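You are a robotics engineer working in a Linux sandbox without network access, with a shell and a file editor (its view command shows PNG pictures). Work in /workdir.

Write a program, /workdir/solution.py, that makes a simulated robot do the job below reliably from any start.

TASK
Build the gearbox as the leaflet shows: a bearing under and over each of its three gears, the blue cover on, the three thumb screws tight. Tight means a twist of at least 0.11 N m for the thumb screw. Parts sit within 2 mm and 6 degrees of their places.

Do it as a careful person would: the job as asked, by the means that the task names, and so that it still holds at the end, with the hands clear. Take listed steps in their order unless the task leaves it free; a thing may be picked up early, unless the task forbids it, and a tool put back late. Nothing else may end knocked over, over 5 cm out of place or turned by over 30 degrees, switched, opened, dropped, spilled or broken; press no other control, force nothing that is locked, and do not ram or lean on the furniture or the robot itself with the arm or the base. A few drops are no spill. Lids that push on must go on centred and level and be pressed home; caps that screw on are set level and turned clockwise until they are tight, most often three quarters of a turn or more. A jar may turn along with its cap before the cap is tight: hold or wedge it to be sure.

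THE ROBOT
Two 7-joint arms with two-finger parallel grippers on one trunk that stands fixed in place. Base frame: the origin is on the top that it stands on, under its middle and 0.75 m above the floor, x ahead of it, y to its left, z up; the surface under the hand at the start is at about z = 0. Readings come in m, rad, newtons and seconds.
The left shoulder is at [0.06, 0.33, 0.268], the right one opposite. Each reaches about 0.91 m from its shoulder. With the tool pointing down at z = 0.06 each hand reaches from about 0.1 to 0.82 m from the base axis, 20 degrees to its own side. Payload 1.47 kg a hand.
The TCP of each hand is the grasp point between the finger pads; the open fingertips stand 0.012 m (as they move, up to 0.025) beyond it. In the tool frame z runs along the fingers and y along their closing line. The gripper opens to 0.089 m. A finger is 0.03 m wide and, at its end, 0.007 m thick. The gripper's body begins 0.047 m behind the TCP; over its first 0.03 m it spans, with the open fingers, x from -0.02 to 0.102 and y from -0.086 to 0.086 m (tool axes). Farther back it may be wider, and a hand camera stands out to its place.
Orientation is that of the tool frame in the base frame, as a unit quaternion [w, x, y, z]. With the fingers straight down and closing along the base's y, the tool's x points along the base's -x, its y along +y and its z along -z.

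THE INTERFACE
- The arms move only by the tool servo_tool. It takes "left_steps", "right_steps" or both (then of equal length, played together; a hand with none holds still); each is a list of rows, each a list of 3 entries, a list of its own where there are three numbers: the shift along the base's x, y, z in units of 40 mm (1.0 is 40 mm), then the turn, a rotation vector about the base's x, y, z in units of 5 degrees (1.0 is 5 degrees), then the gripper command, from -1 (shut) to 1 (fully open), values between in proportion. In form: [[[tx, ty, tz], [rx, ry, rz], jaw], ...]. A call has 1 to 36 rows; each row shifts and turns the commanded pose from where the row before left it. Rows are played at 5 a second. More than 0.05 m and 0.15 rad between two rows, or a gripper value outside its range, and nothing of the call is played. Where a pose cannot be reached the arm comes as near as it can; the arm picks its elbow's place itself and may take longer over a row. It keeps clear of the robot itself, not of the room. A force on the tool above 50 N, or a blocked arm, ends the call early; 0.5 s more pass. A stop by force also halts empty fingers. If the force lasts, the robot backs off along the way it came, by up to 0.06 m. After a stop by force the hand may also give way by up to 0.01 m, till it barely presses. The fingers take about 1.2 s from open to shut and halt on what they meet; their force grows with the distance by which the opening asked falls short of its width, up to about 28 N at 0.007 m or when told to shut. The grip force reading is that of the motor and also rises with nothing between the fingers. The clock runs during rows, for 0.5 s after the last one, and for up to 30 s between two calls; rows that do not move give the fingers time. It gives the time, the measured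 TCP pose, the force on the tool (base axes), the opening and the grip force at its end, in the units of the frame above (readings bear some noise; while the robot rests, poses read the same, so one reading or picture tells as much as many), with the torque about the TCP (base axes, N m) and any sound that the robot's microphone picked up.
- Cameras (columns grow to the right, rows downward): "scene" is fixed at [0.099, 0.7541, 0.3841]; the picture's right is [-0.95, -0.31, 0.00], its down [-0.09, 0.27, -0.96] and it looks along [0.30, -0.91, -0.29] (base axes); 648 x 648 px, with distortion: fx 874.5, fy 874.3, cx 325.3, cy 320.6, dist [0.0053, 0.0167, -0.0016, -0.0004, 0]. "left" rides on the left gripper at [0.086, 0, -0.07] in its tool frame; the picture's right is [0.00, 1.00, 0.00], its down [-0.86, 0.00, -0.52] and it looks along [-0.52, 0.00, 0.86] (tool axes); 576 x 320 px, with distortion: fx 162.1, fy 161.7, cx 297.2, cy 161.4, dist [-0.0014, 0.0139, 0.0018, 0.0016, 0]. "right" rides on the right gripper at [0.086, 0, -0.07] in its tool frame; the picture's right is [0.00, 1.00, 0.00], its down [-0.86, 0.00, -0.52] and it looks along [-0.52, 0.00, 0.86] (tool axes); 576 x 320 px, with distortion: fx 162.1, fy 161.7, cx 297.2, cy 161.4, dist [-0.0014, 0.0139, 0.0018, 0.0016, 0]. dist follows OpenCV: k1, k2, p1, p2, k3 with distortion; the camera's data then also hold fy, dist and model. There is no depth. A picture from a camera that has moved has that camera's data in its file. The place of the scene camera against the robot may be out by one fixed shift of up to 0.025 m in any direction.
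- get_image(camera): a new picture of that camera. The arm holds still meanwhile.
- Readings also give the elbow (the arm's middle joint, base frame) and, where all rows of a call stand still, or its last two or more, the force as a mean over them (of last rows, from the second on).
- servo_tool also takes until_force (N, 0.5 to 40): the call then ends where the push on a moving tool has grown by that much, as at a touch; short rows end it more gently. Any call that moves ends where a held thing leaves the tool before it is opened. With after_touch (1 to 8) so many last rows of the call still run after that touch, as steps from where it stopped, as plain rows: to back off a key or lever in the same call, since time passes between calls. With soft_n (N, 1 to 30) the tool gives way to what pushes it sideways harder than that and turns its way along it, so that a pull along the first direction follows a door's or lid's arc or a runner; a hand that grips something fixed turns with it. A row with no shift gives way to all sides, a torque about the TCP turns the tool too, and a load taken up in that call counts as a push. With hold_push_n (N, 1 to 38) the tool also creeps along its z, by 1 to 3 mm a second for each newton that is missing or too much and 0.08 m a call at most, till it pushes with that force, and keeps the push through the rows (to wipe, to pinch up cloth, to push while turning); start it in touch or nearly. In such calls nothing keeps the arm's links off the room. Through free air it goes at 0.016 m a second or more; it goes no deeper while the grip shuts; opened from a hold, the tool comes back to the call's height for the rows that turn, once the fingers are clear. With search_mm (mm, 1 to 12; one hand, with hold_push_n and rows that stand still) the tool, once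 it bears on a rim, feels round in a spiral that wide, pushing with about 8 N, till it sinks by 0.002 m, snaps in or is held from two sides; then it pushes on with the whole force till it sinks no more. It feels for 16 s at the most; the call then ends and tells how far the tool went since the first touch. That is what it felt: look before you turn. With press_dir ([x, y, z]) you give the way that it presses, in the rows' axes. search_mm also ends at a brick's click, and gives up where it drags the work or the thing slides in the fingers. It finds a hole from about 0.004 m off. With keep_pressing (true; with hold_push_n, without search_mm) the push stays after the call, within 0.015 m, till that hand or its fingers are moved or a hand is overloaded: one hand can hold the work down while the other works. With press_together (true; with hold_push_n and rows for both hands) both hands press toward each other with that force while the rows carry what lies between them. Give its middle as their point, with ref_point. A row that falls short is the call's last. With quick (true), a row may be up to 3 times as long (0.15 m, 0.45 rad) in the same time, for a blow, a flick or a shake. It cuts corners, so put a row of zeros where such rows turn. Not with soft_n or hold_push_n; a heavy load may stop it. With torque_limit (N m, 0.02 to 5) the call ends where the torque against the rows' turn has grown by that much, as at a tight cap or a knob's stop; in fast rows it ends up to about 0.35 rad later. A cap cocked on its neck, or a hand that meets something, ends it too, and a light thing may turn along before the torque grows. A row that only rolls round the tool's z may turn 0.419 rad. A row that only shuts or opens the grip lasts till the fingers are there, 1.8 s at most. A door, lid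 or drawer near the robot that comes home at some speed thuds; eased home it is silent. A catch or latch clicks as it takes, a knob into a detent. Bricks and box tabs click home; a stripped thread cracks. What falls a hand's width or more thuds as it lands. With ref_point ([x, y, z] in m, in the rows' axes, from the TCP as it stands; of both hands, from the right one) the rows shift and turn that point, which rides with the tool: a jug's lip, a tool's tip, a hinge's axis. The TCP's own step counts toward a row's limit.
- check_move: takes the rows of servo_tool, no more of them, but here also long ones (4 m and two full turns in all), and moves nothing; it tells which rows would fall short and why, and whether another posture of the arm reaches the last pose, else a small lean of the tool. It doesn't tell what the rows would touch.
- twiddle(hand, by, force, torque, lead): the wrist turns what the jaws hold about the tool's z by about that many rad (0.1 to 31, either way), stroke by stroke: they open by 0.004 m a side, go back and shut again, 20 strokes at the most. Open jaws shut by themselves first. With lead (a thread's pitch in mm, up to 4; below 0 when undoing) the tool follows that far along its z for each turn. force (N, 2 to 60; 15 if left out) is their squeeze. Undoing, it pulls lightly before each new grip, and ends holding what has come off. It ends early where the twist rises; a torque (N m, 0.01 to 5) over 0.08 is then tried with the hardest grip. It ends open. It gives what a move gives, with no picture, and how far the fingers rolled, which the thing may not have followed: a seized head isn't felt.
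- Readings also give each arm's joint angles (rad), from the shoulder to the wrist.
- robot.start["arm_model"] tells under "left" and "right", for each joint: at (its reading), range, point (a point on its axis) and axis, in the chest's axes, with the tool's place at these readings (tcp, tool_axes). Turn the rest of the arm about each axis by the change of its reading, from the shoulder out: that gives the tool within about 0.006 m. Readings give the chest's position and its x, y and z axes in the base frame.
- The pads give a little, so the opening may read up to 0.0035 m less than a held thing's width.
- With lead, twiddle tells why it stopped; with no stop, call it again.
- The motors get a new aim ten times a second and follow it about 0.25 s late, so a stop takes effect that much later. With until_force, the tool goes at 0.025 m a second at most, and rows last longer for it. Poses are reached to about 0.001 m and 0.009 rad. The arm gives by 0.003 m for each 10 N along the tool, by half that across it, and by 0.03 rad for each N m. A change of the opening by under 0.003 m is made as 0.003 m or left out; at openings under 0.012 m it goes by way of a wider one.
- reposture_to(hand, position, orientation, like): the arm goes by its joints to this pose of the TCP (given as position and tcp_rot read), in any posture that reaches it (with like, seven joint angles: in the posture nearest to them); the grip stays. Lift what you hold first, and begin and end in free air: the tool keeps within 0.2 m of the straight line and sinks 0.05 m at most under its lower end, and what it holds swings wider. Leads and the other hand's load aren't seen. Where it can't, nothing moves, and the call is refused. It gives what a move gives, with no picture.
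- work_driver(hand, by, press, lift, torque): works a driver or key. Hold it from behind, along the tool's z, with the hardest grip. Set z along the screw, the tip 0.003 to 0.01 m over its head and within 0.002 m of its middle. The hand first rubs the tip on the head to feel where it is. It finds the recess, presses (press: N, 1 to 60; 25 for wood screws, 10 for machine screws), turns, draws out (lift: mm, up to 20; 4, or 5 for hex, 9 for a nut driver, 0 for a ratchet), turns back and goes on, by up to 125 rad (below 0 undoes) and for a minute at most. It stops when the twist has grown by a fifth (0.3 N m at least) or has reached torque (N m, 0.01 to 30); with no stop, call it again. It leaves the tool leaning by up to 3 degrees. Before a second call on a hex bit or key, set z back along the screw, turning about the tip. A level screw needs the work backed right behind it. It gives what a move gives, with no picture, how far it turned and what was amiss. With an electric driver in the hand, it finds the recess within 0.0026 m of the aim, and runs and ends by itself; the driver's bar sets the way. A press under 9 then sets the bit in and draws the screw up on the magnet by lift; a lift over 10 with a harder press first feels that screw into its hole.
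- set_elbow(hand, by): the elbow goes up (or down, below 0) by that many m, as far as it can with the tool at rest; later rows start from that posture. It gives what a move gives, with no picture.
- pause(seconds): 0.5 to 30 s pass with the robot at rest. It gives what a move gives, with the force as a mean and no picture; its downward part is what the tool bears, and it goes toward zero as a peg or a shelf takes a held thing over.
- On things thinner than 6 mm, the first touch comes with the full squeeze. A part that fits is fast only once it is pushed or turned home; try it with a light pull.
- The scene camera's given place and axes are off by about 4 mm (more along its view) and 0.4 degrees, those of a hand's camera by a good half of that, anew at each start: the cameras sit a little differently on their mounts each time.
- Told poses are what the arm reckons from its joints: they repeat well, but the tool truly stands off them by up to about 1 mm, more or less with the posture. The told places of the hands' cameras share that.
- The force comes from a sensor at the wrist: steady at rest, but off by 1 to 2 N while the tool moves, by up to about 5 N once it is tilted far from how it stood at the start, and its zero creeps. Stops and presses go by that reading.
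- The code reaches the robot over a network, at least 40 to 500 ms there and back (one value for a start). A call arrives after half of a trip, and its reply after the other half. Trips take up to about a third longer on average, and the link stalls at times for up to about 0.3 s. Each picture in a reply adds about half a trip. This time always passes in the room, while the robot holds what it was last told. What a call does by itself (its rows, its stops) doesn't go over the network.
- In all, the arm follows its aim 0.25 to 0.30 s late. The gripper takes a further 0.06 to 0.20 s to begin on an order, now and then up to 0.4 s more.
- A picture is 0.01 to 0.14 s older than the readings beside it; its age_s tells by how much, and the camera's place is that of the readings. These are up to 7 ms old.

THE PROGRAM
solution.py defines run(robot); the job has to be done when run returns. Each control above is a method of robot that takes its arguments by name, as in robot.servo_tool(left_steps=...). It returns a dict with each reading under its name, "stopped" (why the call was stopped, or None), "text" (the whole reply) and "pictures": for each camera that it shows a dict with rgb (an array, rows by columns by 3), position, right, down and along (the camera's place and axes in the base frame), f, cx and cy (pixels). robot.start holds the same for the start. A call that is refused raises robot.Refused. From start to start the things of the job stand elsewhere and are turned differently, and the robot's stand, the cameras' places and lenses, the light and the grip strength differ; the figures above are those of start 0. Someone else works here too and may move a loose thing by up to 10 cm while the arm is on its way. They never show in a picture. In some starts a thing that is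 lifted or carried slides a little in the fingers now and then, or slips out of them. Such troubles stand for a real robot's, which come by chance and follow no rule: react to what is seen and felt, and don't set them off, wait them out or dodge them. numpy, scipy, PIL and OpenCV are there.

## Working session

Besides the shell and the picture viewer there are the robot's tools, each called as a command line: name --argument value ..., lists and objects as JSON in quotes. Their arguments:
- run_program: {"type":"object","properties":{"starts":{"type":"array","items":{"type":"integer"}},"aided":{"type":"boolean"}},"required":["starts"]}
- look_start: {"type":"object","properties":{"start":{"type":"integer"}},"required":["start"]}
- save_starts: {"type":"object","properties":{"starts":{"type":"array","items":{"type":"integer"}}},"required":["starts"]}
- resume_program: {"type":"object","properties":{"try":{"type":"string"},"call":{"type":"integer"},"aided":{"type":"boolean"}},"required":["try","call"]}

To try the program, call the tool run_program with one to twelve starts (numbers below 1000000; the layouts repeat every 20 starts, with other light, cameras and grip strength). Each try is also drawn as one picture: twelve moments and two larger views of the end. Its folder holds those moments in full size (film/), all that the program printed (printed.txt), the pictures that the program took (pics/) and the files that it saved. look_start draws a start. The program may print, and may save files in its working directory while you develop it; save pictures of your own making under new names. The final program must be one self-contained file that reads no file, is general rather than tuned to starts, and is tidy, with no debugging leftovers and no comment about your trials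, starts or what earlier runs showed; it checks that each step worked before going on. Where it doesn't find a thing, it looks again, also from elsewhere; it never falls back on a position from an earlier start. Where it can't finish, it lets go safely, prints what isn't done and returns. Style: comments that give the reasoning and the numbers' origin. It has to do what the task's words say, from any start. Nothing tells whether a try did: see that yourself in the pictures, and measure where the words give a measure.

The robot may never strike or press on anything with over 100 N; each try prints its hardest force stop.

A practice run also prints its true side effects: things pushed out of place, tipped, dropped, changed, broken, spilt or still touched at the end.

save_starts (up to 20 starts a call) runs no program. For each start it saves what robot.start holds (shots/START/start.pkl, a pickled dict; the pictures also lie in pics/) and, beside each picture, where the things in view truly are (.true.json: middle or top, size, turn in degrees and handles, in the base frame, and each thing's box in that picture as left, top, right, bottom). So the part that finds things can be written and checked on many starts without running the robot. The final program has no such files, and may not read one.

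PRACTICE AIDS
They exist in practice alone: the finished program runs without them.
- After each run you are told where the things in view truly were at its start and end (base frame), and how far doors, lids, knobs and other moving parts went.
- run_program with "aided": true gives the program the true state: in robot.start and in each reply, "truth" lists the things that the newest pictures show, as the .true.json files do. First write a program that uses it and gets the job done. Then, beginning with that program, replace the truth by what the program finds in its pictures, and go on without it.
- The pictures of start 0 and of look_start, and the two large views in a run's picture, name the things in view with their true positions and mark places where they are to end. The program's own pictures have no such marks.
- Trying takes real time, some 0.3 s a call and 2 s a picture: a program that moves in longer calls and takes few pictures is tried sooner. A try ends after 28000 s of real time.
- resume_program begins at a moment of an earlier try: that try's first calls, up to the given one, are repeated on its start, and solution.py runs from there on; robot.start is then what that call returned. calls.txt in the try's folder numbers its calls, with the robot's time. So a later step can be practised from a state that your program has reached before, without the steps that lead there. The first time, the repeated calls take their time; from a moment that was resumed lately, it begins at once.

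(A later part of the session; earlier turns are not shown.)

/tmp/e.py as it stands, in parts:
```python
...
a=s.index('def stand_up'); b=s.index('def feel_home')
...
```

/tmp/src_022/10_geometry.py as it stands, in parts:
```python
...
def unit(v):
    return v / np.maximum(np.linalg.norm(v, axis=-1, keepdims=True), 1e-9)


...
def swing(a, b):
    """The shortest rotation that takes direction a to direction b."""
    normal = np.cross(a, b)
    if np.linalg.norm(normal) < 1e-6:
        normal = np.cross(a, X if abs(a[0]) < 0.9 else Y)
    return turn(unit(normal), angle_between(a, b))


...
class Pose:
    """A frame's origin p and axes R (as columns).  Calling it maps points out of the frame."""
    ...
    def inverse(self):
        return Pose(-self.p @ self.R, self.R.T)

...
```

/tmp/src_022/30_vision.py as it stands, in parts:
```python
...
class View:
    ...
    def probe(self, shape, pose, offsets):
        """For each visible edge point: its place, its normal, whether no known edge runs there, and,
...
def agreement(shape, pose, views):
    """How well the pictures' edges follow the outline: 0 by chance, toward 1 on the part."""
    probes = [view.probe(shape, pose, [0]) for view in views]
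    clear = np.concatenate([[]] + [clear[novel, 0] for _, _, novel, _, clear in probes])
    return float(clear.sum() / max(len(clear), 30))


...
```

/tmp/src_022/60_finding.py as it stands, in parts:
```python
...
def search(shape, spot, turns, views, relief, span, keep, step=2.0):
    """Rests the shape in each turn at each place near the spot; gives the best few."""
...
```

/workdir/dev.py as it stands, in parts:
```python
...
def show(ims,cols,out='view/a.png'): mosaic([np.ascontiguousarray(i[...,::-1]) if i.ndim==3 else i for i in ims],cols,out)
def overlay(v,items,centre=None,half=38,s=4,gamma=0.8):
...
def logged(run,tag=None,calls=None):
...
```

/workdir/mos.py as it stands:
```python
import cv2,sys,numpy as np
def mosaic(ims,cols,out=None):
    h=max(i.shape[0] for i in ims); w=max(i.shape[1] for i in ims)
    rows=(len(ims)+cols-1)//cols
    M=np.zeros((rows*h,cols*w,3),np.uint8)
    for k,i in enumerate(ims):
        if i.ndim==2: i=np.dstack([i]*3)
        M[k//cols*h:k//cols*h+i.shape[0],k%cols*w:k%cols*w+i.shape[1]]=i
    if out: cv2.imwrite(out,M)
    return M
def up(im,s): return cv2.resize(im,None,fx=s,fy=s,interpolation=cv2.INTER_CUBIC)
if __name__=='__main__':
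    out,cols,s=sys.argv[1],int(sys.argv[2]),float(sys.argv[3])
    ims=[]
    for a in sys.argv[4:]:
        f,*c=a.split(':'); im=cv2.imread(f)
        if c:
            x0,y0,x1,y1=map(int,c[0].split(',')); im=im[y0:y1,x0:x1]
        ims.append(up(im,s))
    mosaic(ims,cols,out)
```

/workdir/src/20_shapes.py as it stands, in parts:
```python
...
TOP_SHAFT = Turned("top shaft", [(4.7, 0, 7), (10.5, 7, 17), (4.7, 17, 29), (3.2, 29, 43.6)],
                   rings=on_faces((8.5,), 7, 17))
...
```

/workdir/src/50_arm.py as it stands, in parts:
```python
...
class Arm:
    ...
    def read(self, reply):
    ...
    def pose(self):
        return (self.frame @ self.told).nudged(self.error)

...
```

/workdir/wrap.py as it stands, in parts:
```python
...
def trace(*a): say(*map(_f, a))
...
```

```bash
cd /workdir && cat > /tmp/v.py <<'EOF'
exec(open("/workdir/dev.py").read())
import collections
def T(shape,mid,ax): return Pose(mid,swing(Z,unit(np.array(ax,float))))@Pose(-shape.middle)
cases=[('022_start104',[827,830,833],TOP_SHAFT,(100.23,79.69,24.86),(0.49,-0.83,-0.26)),('022_start104',[946,949,952],TOP_SHAFT,(100.29,221.19,24.86),(0,-0.96,-0.26)),
 ('023_start113',[743,746,749],TOP_SHAFT,(87.56,54.01,26.48),(0.77,0.64,0)),('021_start3',[899,902,905],TOP_SHAFT,(65.3,34.9,24.86),(-0.05,-0.96,-0.26)),('022_start104',[984,987,990],TOP_SHAFT,(101.06,179.28,37.8),(0,0,1))]
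ims=[]
for run,calls,shape,mid,ax in cases:
    vs=logged(run,calls=calls); pose=T(shape,mid,ax); acc=collections.defaultdict(list)
    for v in vs:
        pts,n,nov,sl,cl=v.probe(shape,pose,[0]); q=pose.inverse()(pts)
        for (x,y,h),c in zip(q,cl[:,0]):
            r=round(np.hypot(x,y),1); key=(r,round(h,1)) if min(abs(h-e) for e in (0,7,17,29,43.6))<0.05 else (r,'flank')
            acc[key].append(c)
    print(run,round(agreement(shape,pose,vs),2),' '.join('%s/%s:%d@%.2f'%(*k,len(v),np.mean(v)) for k,v in sorted(acc.items(),key=str)))
    ims+=[overlay(v,[(shape,pose)],half=32,s=4) for v in vs[:2]]
show(ims[:8],4)
EOF
python3 /tmp/v.py
```

```text
022_start104 0.43 10.5/flank:24@0.87 10.5/17.0:52@0.56 10.5/7.0:62@0.42 3.2/flank:32@0.62 3.2/29.0:4@-0.38 3.2/43.6:16@0.16 4.7/flank:36@0.41 4.7/-0.0:30@0.22 4.7/17.0:6@0.67 4.7/29.0:22@0.10 4.7/7.0:12@0.79 8.5/17.0:20@0.38 8.5/7.0:40@0.25
022_start104 0.49 10.5/flank:24@0.84 10.5/17.0:42@0.79 10.5/7.0:72@0.43 3.2/flank:32@0.71 3.2/43.6:12@0.43 4.7/flank:34@0.31 4.7/0.0:36@0.17 4.7/29.0:18@0.07 4.7/7.0:18@0.74 8.5/7.0:60@0.46
023_start113 0.46 10.5/flank:24@0.78 10.5/17.0:54@0.51 10.5/7.0:54@0.58 3.2/flank:34@0.65 3.2/29.0:4@-0.20 3.2/43.6:16@0.25 4.7/flank:38@0.42 4.7/0.0:24@0.32 4.7/17.0:6@0.69 4.7/29.0:22@0.11 4.7/7.0:6@0.76 8.5/17.0:20@0.18 8.5/7.0:20@0.35
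021_start3 0.44 10.5/flank:24@0.82 10.5/17.0:42@0.76 10.5/7.0:68@0.43 3.2/flank:32@0.58 3.2/43.6:12@0.18 4.7/flank:36@0.25 4.7/0.0:32@0.09 4.7/29.0:18@0.04 4.7/7.0:20@0.76 8.5/7.0:40@0.32
022_start104 0.65 10.5/flank:24@0.84 10.5/17.0:72@0.88 10.5/7.0:42@0.91 3.2/flank:36@0.61 3.2/29.0:12@0.58 3.2/43.6:24@0.48 4.7/flank:30@0.56 4.7/17.0:18@0.56 4.7/29.0:30@0.45 8.5/17.0:60@0.43
```

View /workdir/view/a.png

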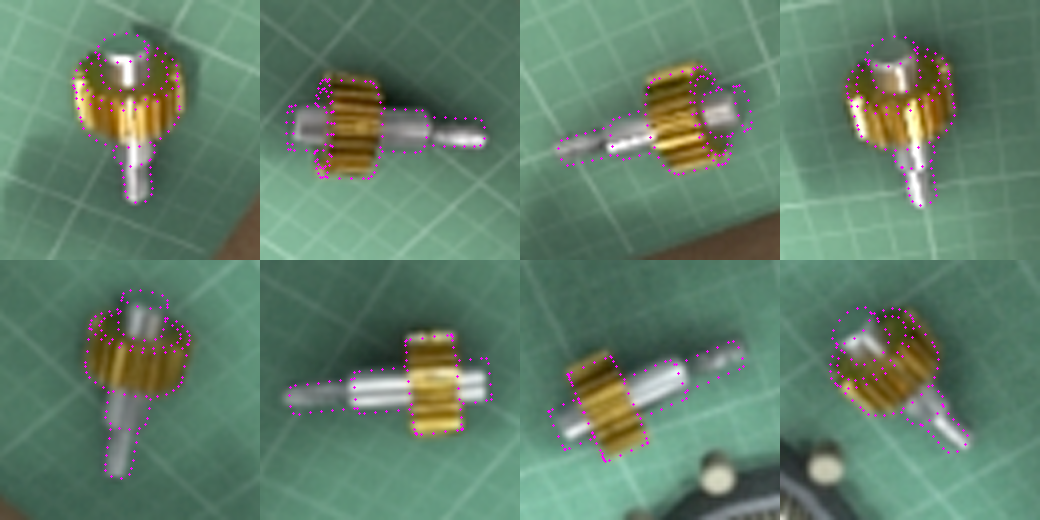

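```bash
cd /workdir && cat > /tmp/sc.py <<'EOF'
import re,glob,collections,sys
S=collections.defaultdict(list)
for f in sorted(glob.glob('runs/02*/trace.txt')):
    if int(f[5:8])<int(sys.argv[1]): continue
    for l in open(f):
        m=re.match(r'\s+([a-z ]+) \[(.*?)\] \[(.*?)\] ([-\d.]+)',l); k='stock'
        if not m: m=re.search(r'examined ([a-z ]+) \[(.*?)\] \[(.*?)\] ([-\d.]+)',l); k='close'
        if m:
            p=[float(x) for x in m[2].split()]; a=[float(x) for x in m[3].split()]
            where='table' if abs(p[0])>140 or abs(p[1])>260 else 'board'
            S[(m[1],where,'up' if abs(a[2])>0.99 else 'tilted',k)].append(float(m[4]))
for k,v in sorted(S.items()): v=sorted(v); print(k,len(v),v[:5],'med',v[len(v)//2])
EOF
python3 /tmp/sc.py 20
```

```text
('cover', 'board', 'up', 'close') 17 [0.76, 0.77, 0.77, 0.77, 0.78] med 0.79
('cover', 'board', 'up', 'stock') 25 [0.74, 0.75, 0.76, 0.76, 0.77] med 0.78
('cover', 'table', 'tilted', 'close') 1 [0.71] med 0.71
('cover', 'table', 'tilted', 'stock') 1 [0.77] med 0.77
('differential gear', 'board', 'tilted', 'close') 2 [0.83, 0.87] med 0.87
('differential gear', 'board', 'tilted', 'stock') 2 [0.86, 0.87] med 0.87
('differential gear', 'board', 'up', 'close') 11 [0.86, 0.87, 0.87, 0.87, 0.88] med 0.89
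('differential gear', 'board', 'up', 'stock') 12 [0.84, 0.86, 0.86, 0.86, 0.87] med 0.88
('differential gear', 'table', 'tilted', 'close') 9 [0.7, 0.71, 0.74, 0.78, 0.79] med 0.79
('differential gear', 'table', 'tilted', 'stock') 12 [0.7, 0.71, 0.77, 0.78, 0.78] med 0.8
('differential gear', 'table', 'up', 'close') 8 [0.92, 0.93, 0.93, 0.93, 0.93] med 0.93
('differential gear', 'table', 'up', 'stock') 8 [0.87, 0.88, 0.88, 0.89, 0.9] med 0.9
('idler gear', 'board', 'up', 'close') 16 [0.63, 0.7, 0.78, 0.78, 0.79] med 0.82
('idler gear', 'board', 'up', 'stock') 18 [0.66, 0.74, 0.74, 0.76, 0.76] med 0.81
('idler gear', 'table', 'up', 'close') 4 [0.6, 0.65, 0.65, 0.74] med 0.65
('idler gear', 'table', 'up', 'stock') 7 [0.65, 0.68, 0.69, 0.7, 0.7] med 0.7
('idler shaft', 'board', 'tilted', 'close') 81 [-0.4, 0.47, 0.48, 0.51, 0.52] med 0.62
('idler shaft', 'board', 'tilted', 'stock') 11 [0.43, 0.49, 0.52, 0.52, 0.52] med 0.53
('idler shaft', 'board', 'up', 'close') 28 [0.41, 0.5, 0.51, 0.54, 0.56] med 0.61
('idler shaft', 'board', 'up', 'stock') 24 [0.49, 0.56, 0.58, 0.63, 0.63] med 0.65
('idler shaft', 'table', 'tilted', 'close') 4 [0.3, 0.65, 0.67, 0.73] med 0.67
('idler shaft', 'table', 'tilted', 'stock') 3 [0.52, 0.55, 0.62] med 0.55
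('idler shaft', 'table', 'up', 'close') 4 [0.49, 0.57, 0.57, 0.67] med 0.57
('idler shaft', 'table', 'up', 'stock') 3 [0.51, 0.57, 0.59] med 0.57
('large bearing', 'board', 'tilted', 'close') 8 [0.43, 0.46, 0.5, 0.51, 0.58] med 0.58
('large bearing', 'board', 'up', 'close') 44 [0.43, 0.44, 0.46, 0.7, 0.72] med 0.79
('small bearing', 'board', 'tilted', 'close') 14 [0.61, 0.62, 0.67, 0.67, 0.68] med 0.68
('small bearing', 'board', 'tilted', 'stock') 6 [0.55, 0.56, 0.57, 0.66, 0.74] med 0.66
('small bearing', 'board', 'up', 'close') 94 [0.71, 0.73, 0.73, 0.73, 0.73] med 0.79
('small bearing', 'board', 'up', 'stock') 4 [0.84, 0.84, 0.85, 0.85] med 0.85
('thumb screw', 'board', 'tilted', 'close') 101 [-0.01, 0.09, 0.14, 0.38, 0.42] med 0.54
('thumb screw', 'board', 'tilted', 'stock') 63 [0.45, 0.45, 0.45, 0.45, 0.45] med 0.52
('thumb screw', 'board', 'up', 'close') 2 [0.61, 0.66] med 0.66
('thumb screw', 'board', 'up', 'stock') 2 [0.62, 0.62] med 0.62
('thumb screw', 'table', 'tilted', 'close') 27 [0.48, 0.53, 0.55, 0.56, 0.57] med 0.61
('thumb screw', 'table', 'tilted', 'stock') 26 [0.45, 0.46, 0.49, 0.51, 0.51] med 0.56
('thumb screw', 'table', 'up', 'close') 1 [0.65] med 0.65
('thumb screw', 'table', 'up', 'stock') 1 [0.59] med 0.59
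('top shaft', 'board', 'tilted', 'close') 25 [0.42, 0.42, 0.43, 0.43, 0.43] med 0.44
('top shaft', 'board', 'tilted', 'stock') 3 [0.47, 0.48, 0.67] med 0.48
('top shaft', 'board', 'up', 'close') 16 [0.58, 0.62, 0.63, 0.63, 0.64] med 0.65
('top shaft', 'board', 'up', 'stock') 15 [0.55, 0.58, 0.63, 0.65, 0.65] med 0.67
('top shaft', 'table', 'tilted', 'close') 1 [-0.31] med -0.31
('top shaft', 'table', 'tilted', 'stock') 1 [0.42] med 0.42
('top shaft', 'table', 'up', 'close') 9 [0.67, 0.67, 0.68, 0.68, 0.68] med 0.68
('top shaft', 'table', 'up', 'stock') 12 [0.56, 0.59, 0.61, 0.63, 0.67] med 0.7
```

```bash
cd /workdir && ls && wc -l src/* && cat build.sh && cat src/10_geometry* src/20_shapes*
```

```text
build.sh
calls.py
dev.py
dv.py
ed.py
ev_rec.py
exp
exp_base.py
exp_base2.py
mos.py
pics
runs
shots
solution.py
src
start0
view
wrap.py
   123 src/10_geometry.py
   185 src/20_shapes.py
   256 src/30_vision.py
    97 src/40_room.py
   303 src/50_arm.py
   222 src/60_finding.py
    89 src/65_grips.py
   256 src/70_bench.py
   323 src/80_handling.py
   307 src/90_job.py
  2161 total
#!/bin/bash
# build.sh [exp/file.py]  -> solution.py (with the dev wrapper if an experiment is named)
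cd /workdir
if [ -n "$1" ]; then cat src/*.py wrap.py "$1" > solution.py; else cat src/*.py > solution.py; fi
python3 -c "import ast;ast.parse(open('solution.py').read())" && wc -l solution.py
"""Builds the gearbox in the order of its leaflet.

The cutting mat on the parts board carries a 10 mm grid.  Every hand picture is registered to
that grid, so the camera, the hand and the parts are all known in one frame, the board's, free
of the errors of the camera mount and of the arm.  Parts are found by fitting their outlines
to several pictures.  They are put in by feel, and each is checked in place before the next.

Lengths are in mm and angles in degrees.  The board's frame has its origin under the board's
middle at table level, x toward the leaflet, y to the robot's left and z up.
"""
import copy
import functools
import itertools
import re

import cv2
import numpy as np
from scipy import ndimage
from scipy.spatial import ConvexHull
from scipy.spatial.transform import Rotation

X, Y, Z = np.eye(3)
HAND_DOWN = np.diag([-1.0, 1.0, -1.0])  # fingers down, closing along y, camera toward -x


class Setback(Exception):
    """An attempt did not work out; the step may be tried again."""


class Stuck(Exception):
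    """The job cannot be carried on."""


# ------------------------------------------------------------------------------- geometry

def unit(v):
    return v / np.maximum(np.linalg.norm(v, axis=-1, keepdims=True), 1e-9)


def turn(axis, degrees):
    return Rotation.from_rotvec(np.multiply.outer(np.radians(degrees), axis)).as_matrix()


def rotation_vector(R):
    return Rotation.from_matrix(R).as_rotvec()


def angle_between(a, b):
    return np.degrees(np.arccos(np.clip(unit(a) @ unit(b), -1, 1)))


def swing(a, b):
    """The shortest rotation that takes direction a to direction b."""
    normal = np.cross(a, b)
    if np.linalg.norm(normal) < 1e-6:
        normal = np.cross(a, X if abs(a[0]) < 0.9 else Y)
    return turn(unit(normal), angle_between(a, b))


def wrap(degrees):
    return (degrees + 180) % 360 - 180


def bearing_of(v):
    return np.degrees(np.arctan2(v[1], v[0]))


def on_circle(degrees):
    a = np.radians(degrees)
    return np.stack([np.cos(a), np.sin(a), 0 * a], -1)


class Pose:
    """A frame's origin p and axes R (as columns).  Calling it maps points out of the frame."""

    def __init__(self, p=(0, 0, 0), R=None):
        self.p = np.array(p, float)
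        self.R = np.eye(3) if R is None else np.array(R, float)

    def __call__(self, points):
        return np.asarray(points) @ self.R.T + self.p

    def __matmul__(self, other):
        return Pose(self(other.p), self.R @ other.R)

    def inverse(self):
        return Pose(-self.p @ self.R, self.R.T)

    def moved(self, by):
        return Pose(self.p + by, self.R)

    def nudged(self, step):
        """Shifted by step[:3] and turned about its origin by step[3:] (radians)."""
        return Pose(self.p + step[:3], Rotation.from_rotvec(step[3:]).as_matrix() @ self.R)

    def step_from(self, other):
        return np.r_[self.p - other.p, rotation_vector(self.R @ other.R.T)]

    @property
    def axis(self):
        return self.R[:, 2]


def stiffness(shift, tilt, axes=np.eye(3)):
    """Information matrix of a pose known to so many mm and degrees along and about `axes`."""
    sigma = np.r_[np.broadcast_to(shift, 3), np.radians(np.broadcast_to(tilt, 3))]
    frame = np.kron(np.eye(2), axes)
    return frame @ np.diag(sigma ** -2.0) @ frame.T


def robust_step(J, miss, weight, prior, off_prior, scale):
    """Least squares step for J @ step = miss in which misses beyond `scale` count for little."""
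    step = np.zeros(6)
    for softness in (3, 2, 1.4, 1, 1):
        w = weight / (1 + ((miss - J @ step) / (scale * softness)) ** 2) ** 2
        step = np.linalg.solve((J.T * w) @ J + prior, (J.T * w) @ miss - prior @ off_prior)
    return step


def peak_offset(left, middle, right):
    """Where a parabola through three samples peaks, in samples from the middle one."""
    return np.clip(0.5 * (left - right) / np.minimum(left - 2 * middle + right, -1e-9), -1, 1)


# --------------------------------------------------------------- the kit and the gripper
# All sizes are those of the kit itself, measured against the mat's grid.

MAT = 16.0                               # height of the board's top
BOARD_HALF = np.array([140.0, 260.0])
DIFF_SEAT, IDLER_SEAT, TOP_SEAT = (0, 28), (0, -11), (0, -35)
BOSSES = [(0, 66), (-33, -30), (33, -30)]
FLOOR, POCKET_RIM, WALL_RIM = 19.0, 23.0, 29.0
SMALL_POSTS = [(-25, -125), (-85, -125), (-25, -175), (-85, -175)]
LARGE_POSTS = [(-85, 130), (-85, 190)]
POST_TOP = 24.0                          # where a bearing rests on its post
SLEEVES, SLEEVE_TOP = [(-95, -55), (-95, 0), (-95, 55)], 30.0


class Turned:
    """A part that is round about its z axis, with its origin at the middle of its lower end.

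    steps are its cylinders (radius, from, to), and bore is the radius of a hole through them;
    rings are further circles on its end faces (radius, height, +1 if facing up).  A polished
    part's underside mirrors the ground, so that no edge shows there.
    """

    def __init__(self, name, steps, bore=0, rings=(), polished=False):
        self.name, self.steps, self.bore, self.polished = name, np.array(steps, float), bore, polished
        self.reversible = len(steps) == 1
        self.length, self.radius = self.steps[:, 2].max(), self.steps[:, 0].max()
        self.middle = Z * self.length / 2
        # On level ground it can only rest on a side of its profile's convex hull.
        hull = ConvexHull([(side * r, h) for r, *ends in steps for h in ends for side in (-1, 1)])
        self.rests = sorted(set(np.round(np.degrees(np.arccos(-hull.equations[:, 1])), 1)))
        circles = [(r, h, 0) for r, *ends in steps for h in ends] + list(rings)
        circles += [(bore, self.steps[0, 1], -1), (bore, self.length, 1)] if bore else []
        rows = []
        for r, h, facing in circles:
            count = 2 * max(4, int(np.pi * r / 2.2))
            rows += [(r, a, h, facing) for a in (np.arange(count) + 0.5) * 2 * np.pi / count]
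        self.circle_count = len(rows)
        for r, low, high in steps:
            heights = np.linspace(low + 1, high - 1, max(2, int((high - low) / 2.2)))
            rows += [(r, side, h, 0) for side in (-1, 1) for h in heights]
        self.marks = np.array(rows).T
        self.blocks = [np.concatenate([on_circle(np.arange(0, 360, 22.5)) * r + Z * h for h in ends])
                       for r, *ends in steps]
        self.skin = np.concatenate([on_circle(np.arange(0, 360, 90 / np.ceil(r / 2))) * r + Z * h
                                    for r, low, high in steps
                                    for h in np.linspace(low, high, int((high - low) / 4) + 2)])
        # Points just under its outer and its inner surface.
        out = unit(self.skin * (1, 1, 0))
        self.flesh = np.r_[self.skin - 1.2 * out, (self.skin * Z + (bore + 1.2) * out)[:len(out) * bool(bore)]]

    def contains(self, points, margin):
        """Which of the points lie in its material, if that is grown by `margin`."""
        r, h = np.hypot(points[:, 0], points[:, 1])[:, None], points[:, 2:]
        radius, low, high = self.steps.T
        hollow = r < self.bore - margin * bool(self.bore)
        return np.any((r < radius + margin) & (h > low - margin) & (h < high + margin) & ~hollow, 1)

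    def outline(self, p, R, eye):
        """Edge points, their tangents and whether `eye` sees them, for a stack of poses."""
        r, a, h, facing = self.marks
        axis = R[:, :, 2]
        eye_h = np.sum((eye - p) * axis, 1)[:, None]
        across = eye - p - eye_h * axis
        eye_r = np.linalg.norm(across, axis=1)[:, None] + 1e-6
        frame = np.stack([unit(across), np.cross(axis, unit(across)), axis], 1)
        flank = np.arange(len(r)) >= self.circle_count
        a = np.where(flank, a * np.arccos(np.minimum(r / eye_r, 1)), a)
        x, y = r * np.cos(a), r * np.sin(a)
        seen = (facing * (eye_h - h) >= 0) & (~flank | (eye_r > r))
        if self.polished:
            seen &= flank | (x * frame[:, 0, 2:] + y * frame[:, 1, 2:] > -0.2 * r)
        dx, dy, dh = eye_r - x, -y, eye_h - h + 1e-6
        square = dx * dx + dy * dy + 1e-9
        nearest = -(x * dx + y * dy) / square
        for radius, low, high in self.steps + (-0.15, 0.15, -0.15):
            # The line of sight is inside this cylinder from `enter` to `leave`.
            half = np.sqrt(np.maximum(nearest ** 2 - (x * x + y * y - radius ** 2) / square, 0))
            ends = (low - h) / dh, (high - h) / dh
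            enter = np.maximum(np.maximum(nearest - half, np.minimum(*ends)), 0)
            leave = np.minimum(nearest + half, np.maximum(*ends))
            seen &= leave <= enter
        tangent = np.where(flank[:, None], Z, np.stack([-np.sin(a), np.cos(a), 0 * a], -1))
        return np.stack([x, y, h + 0 * x], -1) @ frame + p[:, None], tangent @ frame, seen


class Casing:
    """A part that is not round: loops of edges that face up, and the convex blocks it is made of."""

    reversible, rests = False, [0.0]

    def __init__(self, name, loops, blocks, middle):
        self.name, self.blocks, self.middle = name, blocks, np.array(middle, float)
        self.skin = np.concatenate([(block * t + np.roll(block, 1, 0) * (1 - t))
                                    for block in blocks for t in (0.25, 0.5, 0.75, 1)])
        self.flesh = self.skin
        points, tangents = [], []
        for loop in loops:
            for a, b in zip(loop, np.roll(loop, -1, 0)):
                count = max(1, round(np.linalg.norm(b - a) / 2.5))
                points += [a + (b - a) * (i + 0.5) / count for i in range(count)]
                tangents += [unit(b - a)] * count
        self.points, self.tangents = np.array(points), np.array(tangents)

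    def outline(self, p, R, eye):
        points = self.points @ R.transpose(0, 2, 1) + p[:, None]
        seen = np.sum((eye - points) * R[:, None, :, 2], -1) > 0
        return points, self.tangents @ R.transpose(0, 2, 1), seen


def ring(x, y, radius, z):
    """A polygon whose sides touch the circle, so that their middles lie on it."""
    count = max(10, int(radius * 2.5))
    return on_circle(np.arange(count) * 360 / count) * radius / np.cos(np.pi / count) + (x, y, z)


def wall(inset, z):
    """The housing's outline: two halves of sixteen-sided figures round the outer gears."""
    half = on_circle(np.linspace(0, 180, 9))
    return np.r_[half * (31 - inset) + (*DIFF_SEAT, z), -half * (25 - inset) + (*TOP_SEAT, z)]


def box(x0, x1, y0, y1, z0, z1, spacing=np.inf):
    """Points on a box's faces; without a spacing, its corners."""
    ticks = [np.linspace(a, b, 2 + int(abs(b - a) / spacing)) for a, b in ((x0, x1), (y0, y1), (z0, z1))]
    points = np.array(list(itertools.product(*ticks)))
    return points[np.any((points == (x0, y0, z0)) | (points == (x1, y1, z1)), 1)]


def on_faces(radii, low, high):
    return [(radius, height, facing) for radius in radii for height, facing in ((low, -1), (high, 1))]


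SMALL_BEARING = Turned("small bearing", [(9.5, 0, 7)], 5, on_faces((6.6, 8), 0, 7))
LARGE_BEARING = Turned("large bearing", [(12, 0, 7)], 7.5, on_faces((9.1, 10.4), 0, 7))
IDLER_SHAFT = Turned("idler shaft", [(4.7, 0, 23.7)], polished=True)
IDLER_GEAR = Turned("idler gear", [(14.4, 0, 10)], 4.9, on_faces((12.6,), 0, 10))
DIFF_GEAR = Turned("differential gear", [(7.2, 0, 7), (25.5, 7, 17), (7.2, 17, 32.7)])
TOP_SHAFT = Turned("top shaft", [(4.7, 0, 7), (10.5, 7, 17), (4.7, 17, 29), (3.2, 29, 43.6)],
                   rings=on_faces((8.5,), 7, 17))
SCREW = Turned("thumb screw", [(2, 0, 26), (8, 26, 36)], polished=True)

LOWER_HALF = Casing(
    "lower half",
    [wall(0, WALL_RIM), wall(2.5, WALL_RIM)]
    + [ring(*b, r, z) for b in BOSSES for r, z in ((6.25, WALL_RIM), (2.5, WALL_RIM - 0.8))],
    [np.r_[wall(0, MAT), wall(0, POCKET_RIM)]]
    + [np.concatenate([wall(inset, z)[[i - 1, i]] for inset in (0, 2.5) for z in (MAT, WALL_RIM)])
       for i in range(18)]
    + [np.r_[ring(*b, 6.25, MAT), ring(*b, 6.25, WALL_RIM)] for b in BOSSES],
    (0, 6, WALL_RIM))

PLANK = box(-BOARD_HALF[0], BOARD_HALF[0], -BOARD_HALF[1], BOARD_HALF[1], 0, MAT)
BOARD = Casing("board", [PLANK[[0, 2, 6, 4]], PLANK[[1, 3, 7, 5]]], [PLANK], (0, 0, MAT))

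COVER_TOP = 17.5
HANDLE = (-7, 7, -7.5, 10, COVER_TOP, 32)
COVER = Casing(
    "cover",
    [wall(0, COVER_TOP), ring(*DIFF_SEAT, 7.8, COVER_TOP), ring(*TOP_SEAT, 5.2, COVER_TOP),
     box(*HANDLE)[[1, 3, 7, 5]]] + [ring(*b, 6.4, COVER_TOP) for b in BOSSES],
    [np.r_[wall(0, 0), wall(0, COVER_TOP)], box(*HANDLE)]
    + [np.r_[ring(*b, 6.4, 0), ring(*b, 6.4, COVER_TOP)] for b in BOSSES],
    (0, 6, COVER_TOP))


def fingertip(opening):
    """How far the fingertips stand beyond the TCP: they swing on 55 mm links."""
    return np.sqrt(55 ** 2 - (opening / 2 - 9) ** 2) - 30.04


def finger_boxes(opening):
    """Each finger's pad and the rib on its back, in the tool frame."""
    tip, half = fingertip(opening), opening / 2
    return [(-width, width, side * half, side * (half + thick), tip - 38, tip - short)
            for side in (-1, 1) for width, thick, short in ((15, 7, 0), (6, 13, 8))]


def hand_boxes(opening):
    """The fingers' links, the gripper's body, the camera and the wrist, in the tool frame."""
    tip, half = fingertip(opening), opening / 2
    links = [(-15, 15, side * inner, side * (half + reach), -60, tip - short)
             for side in (-1, 1) for inner, reach, short in ((half, 20, 32), (10, 41, 56))]
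    return links + [(-22, 22, -45, 45, -77, -47), (-38, 38, -52, 52, -160, -70),
                    (38, 104, -22, 22, -110, -57), (-60, 60, -60, 60, -300, -160)]
```

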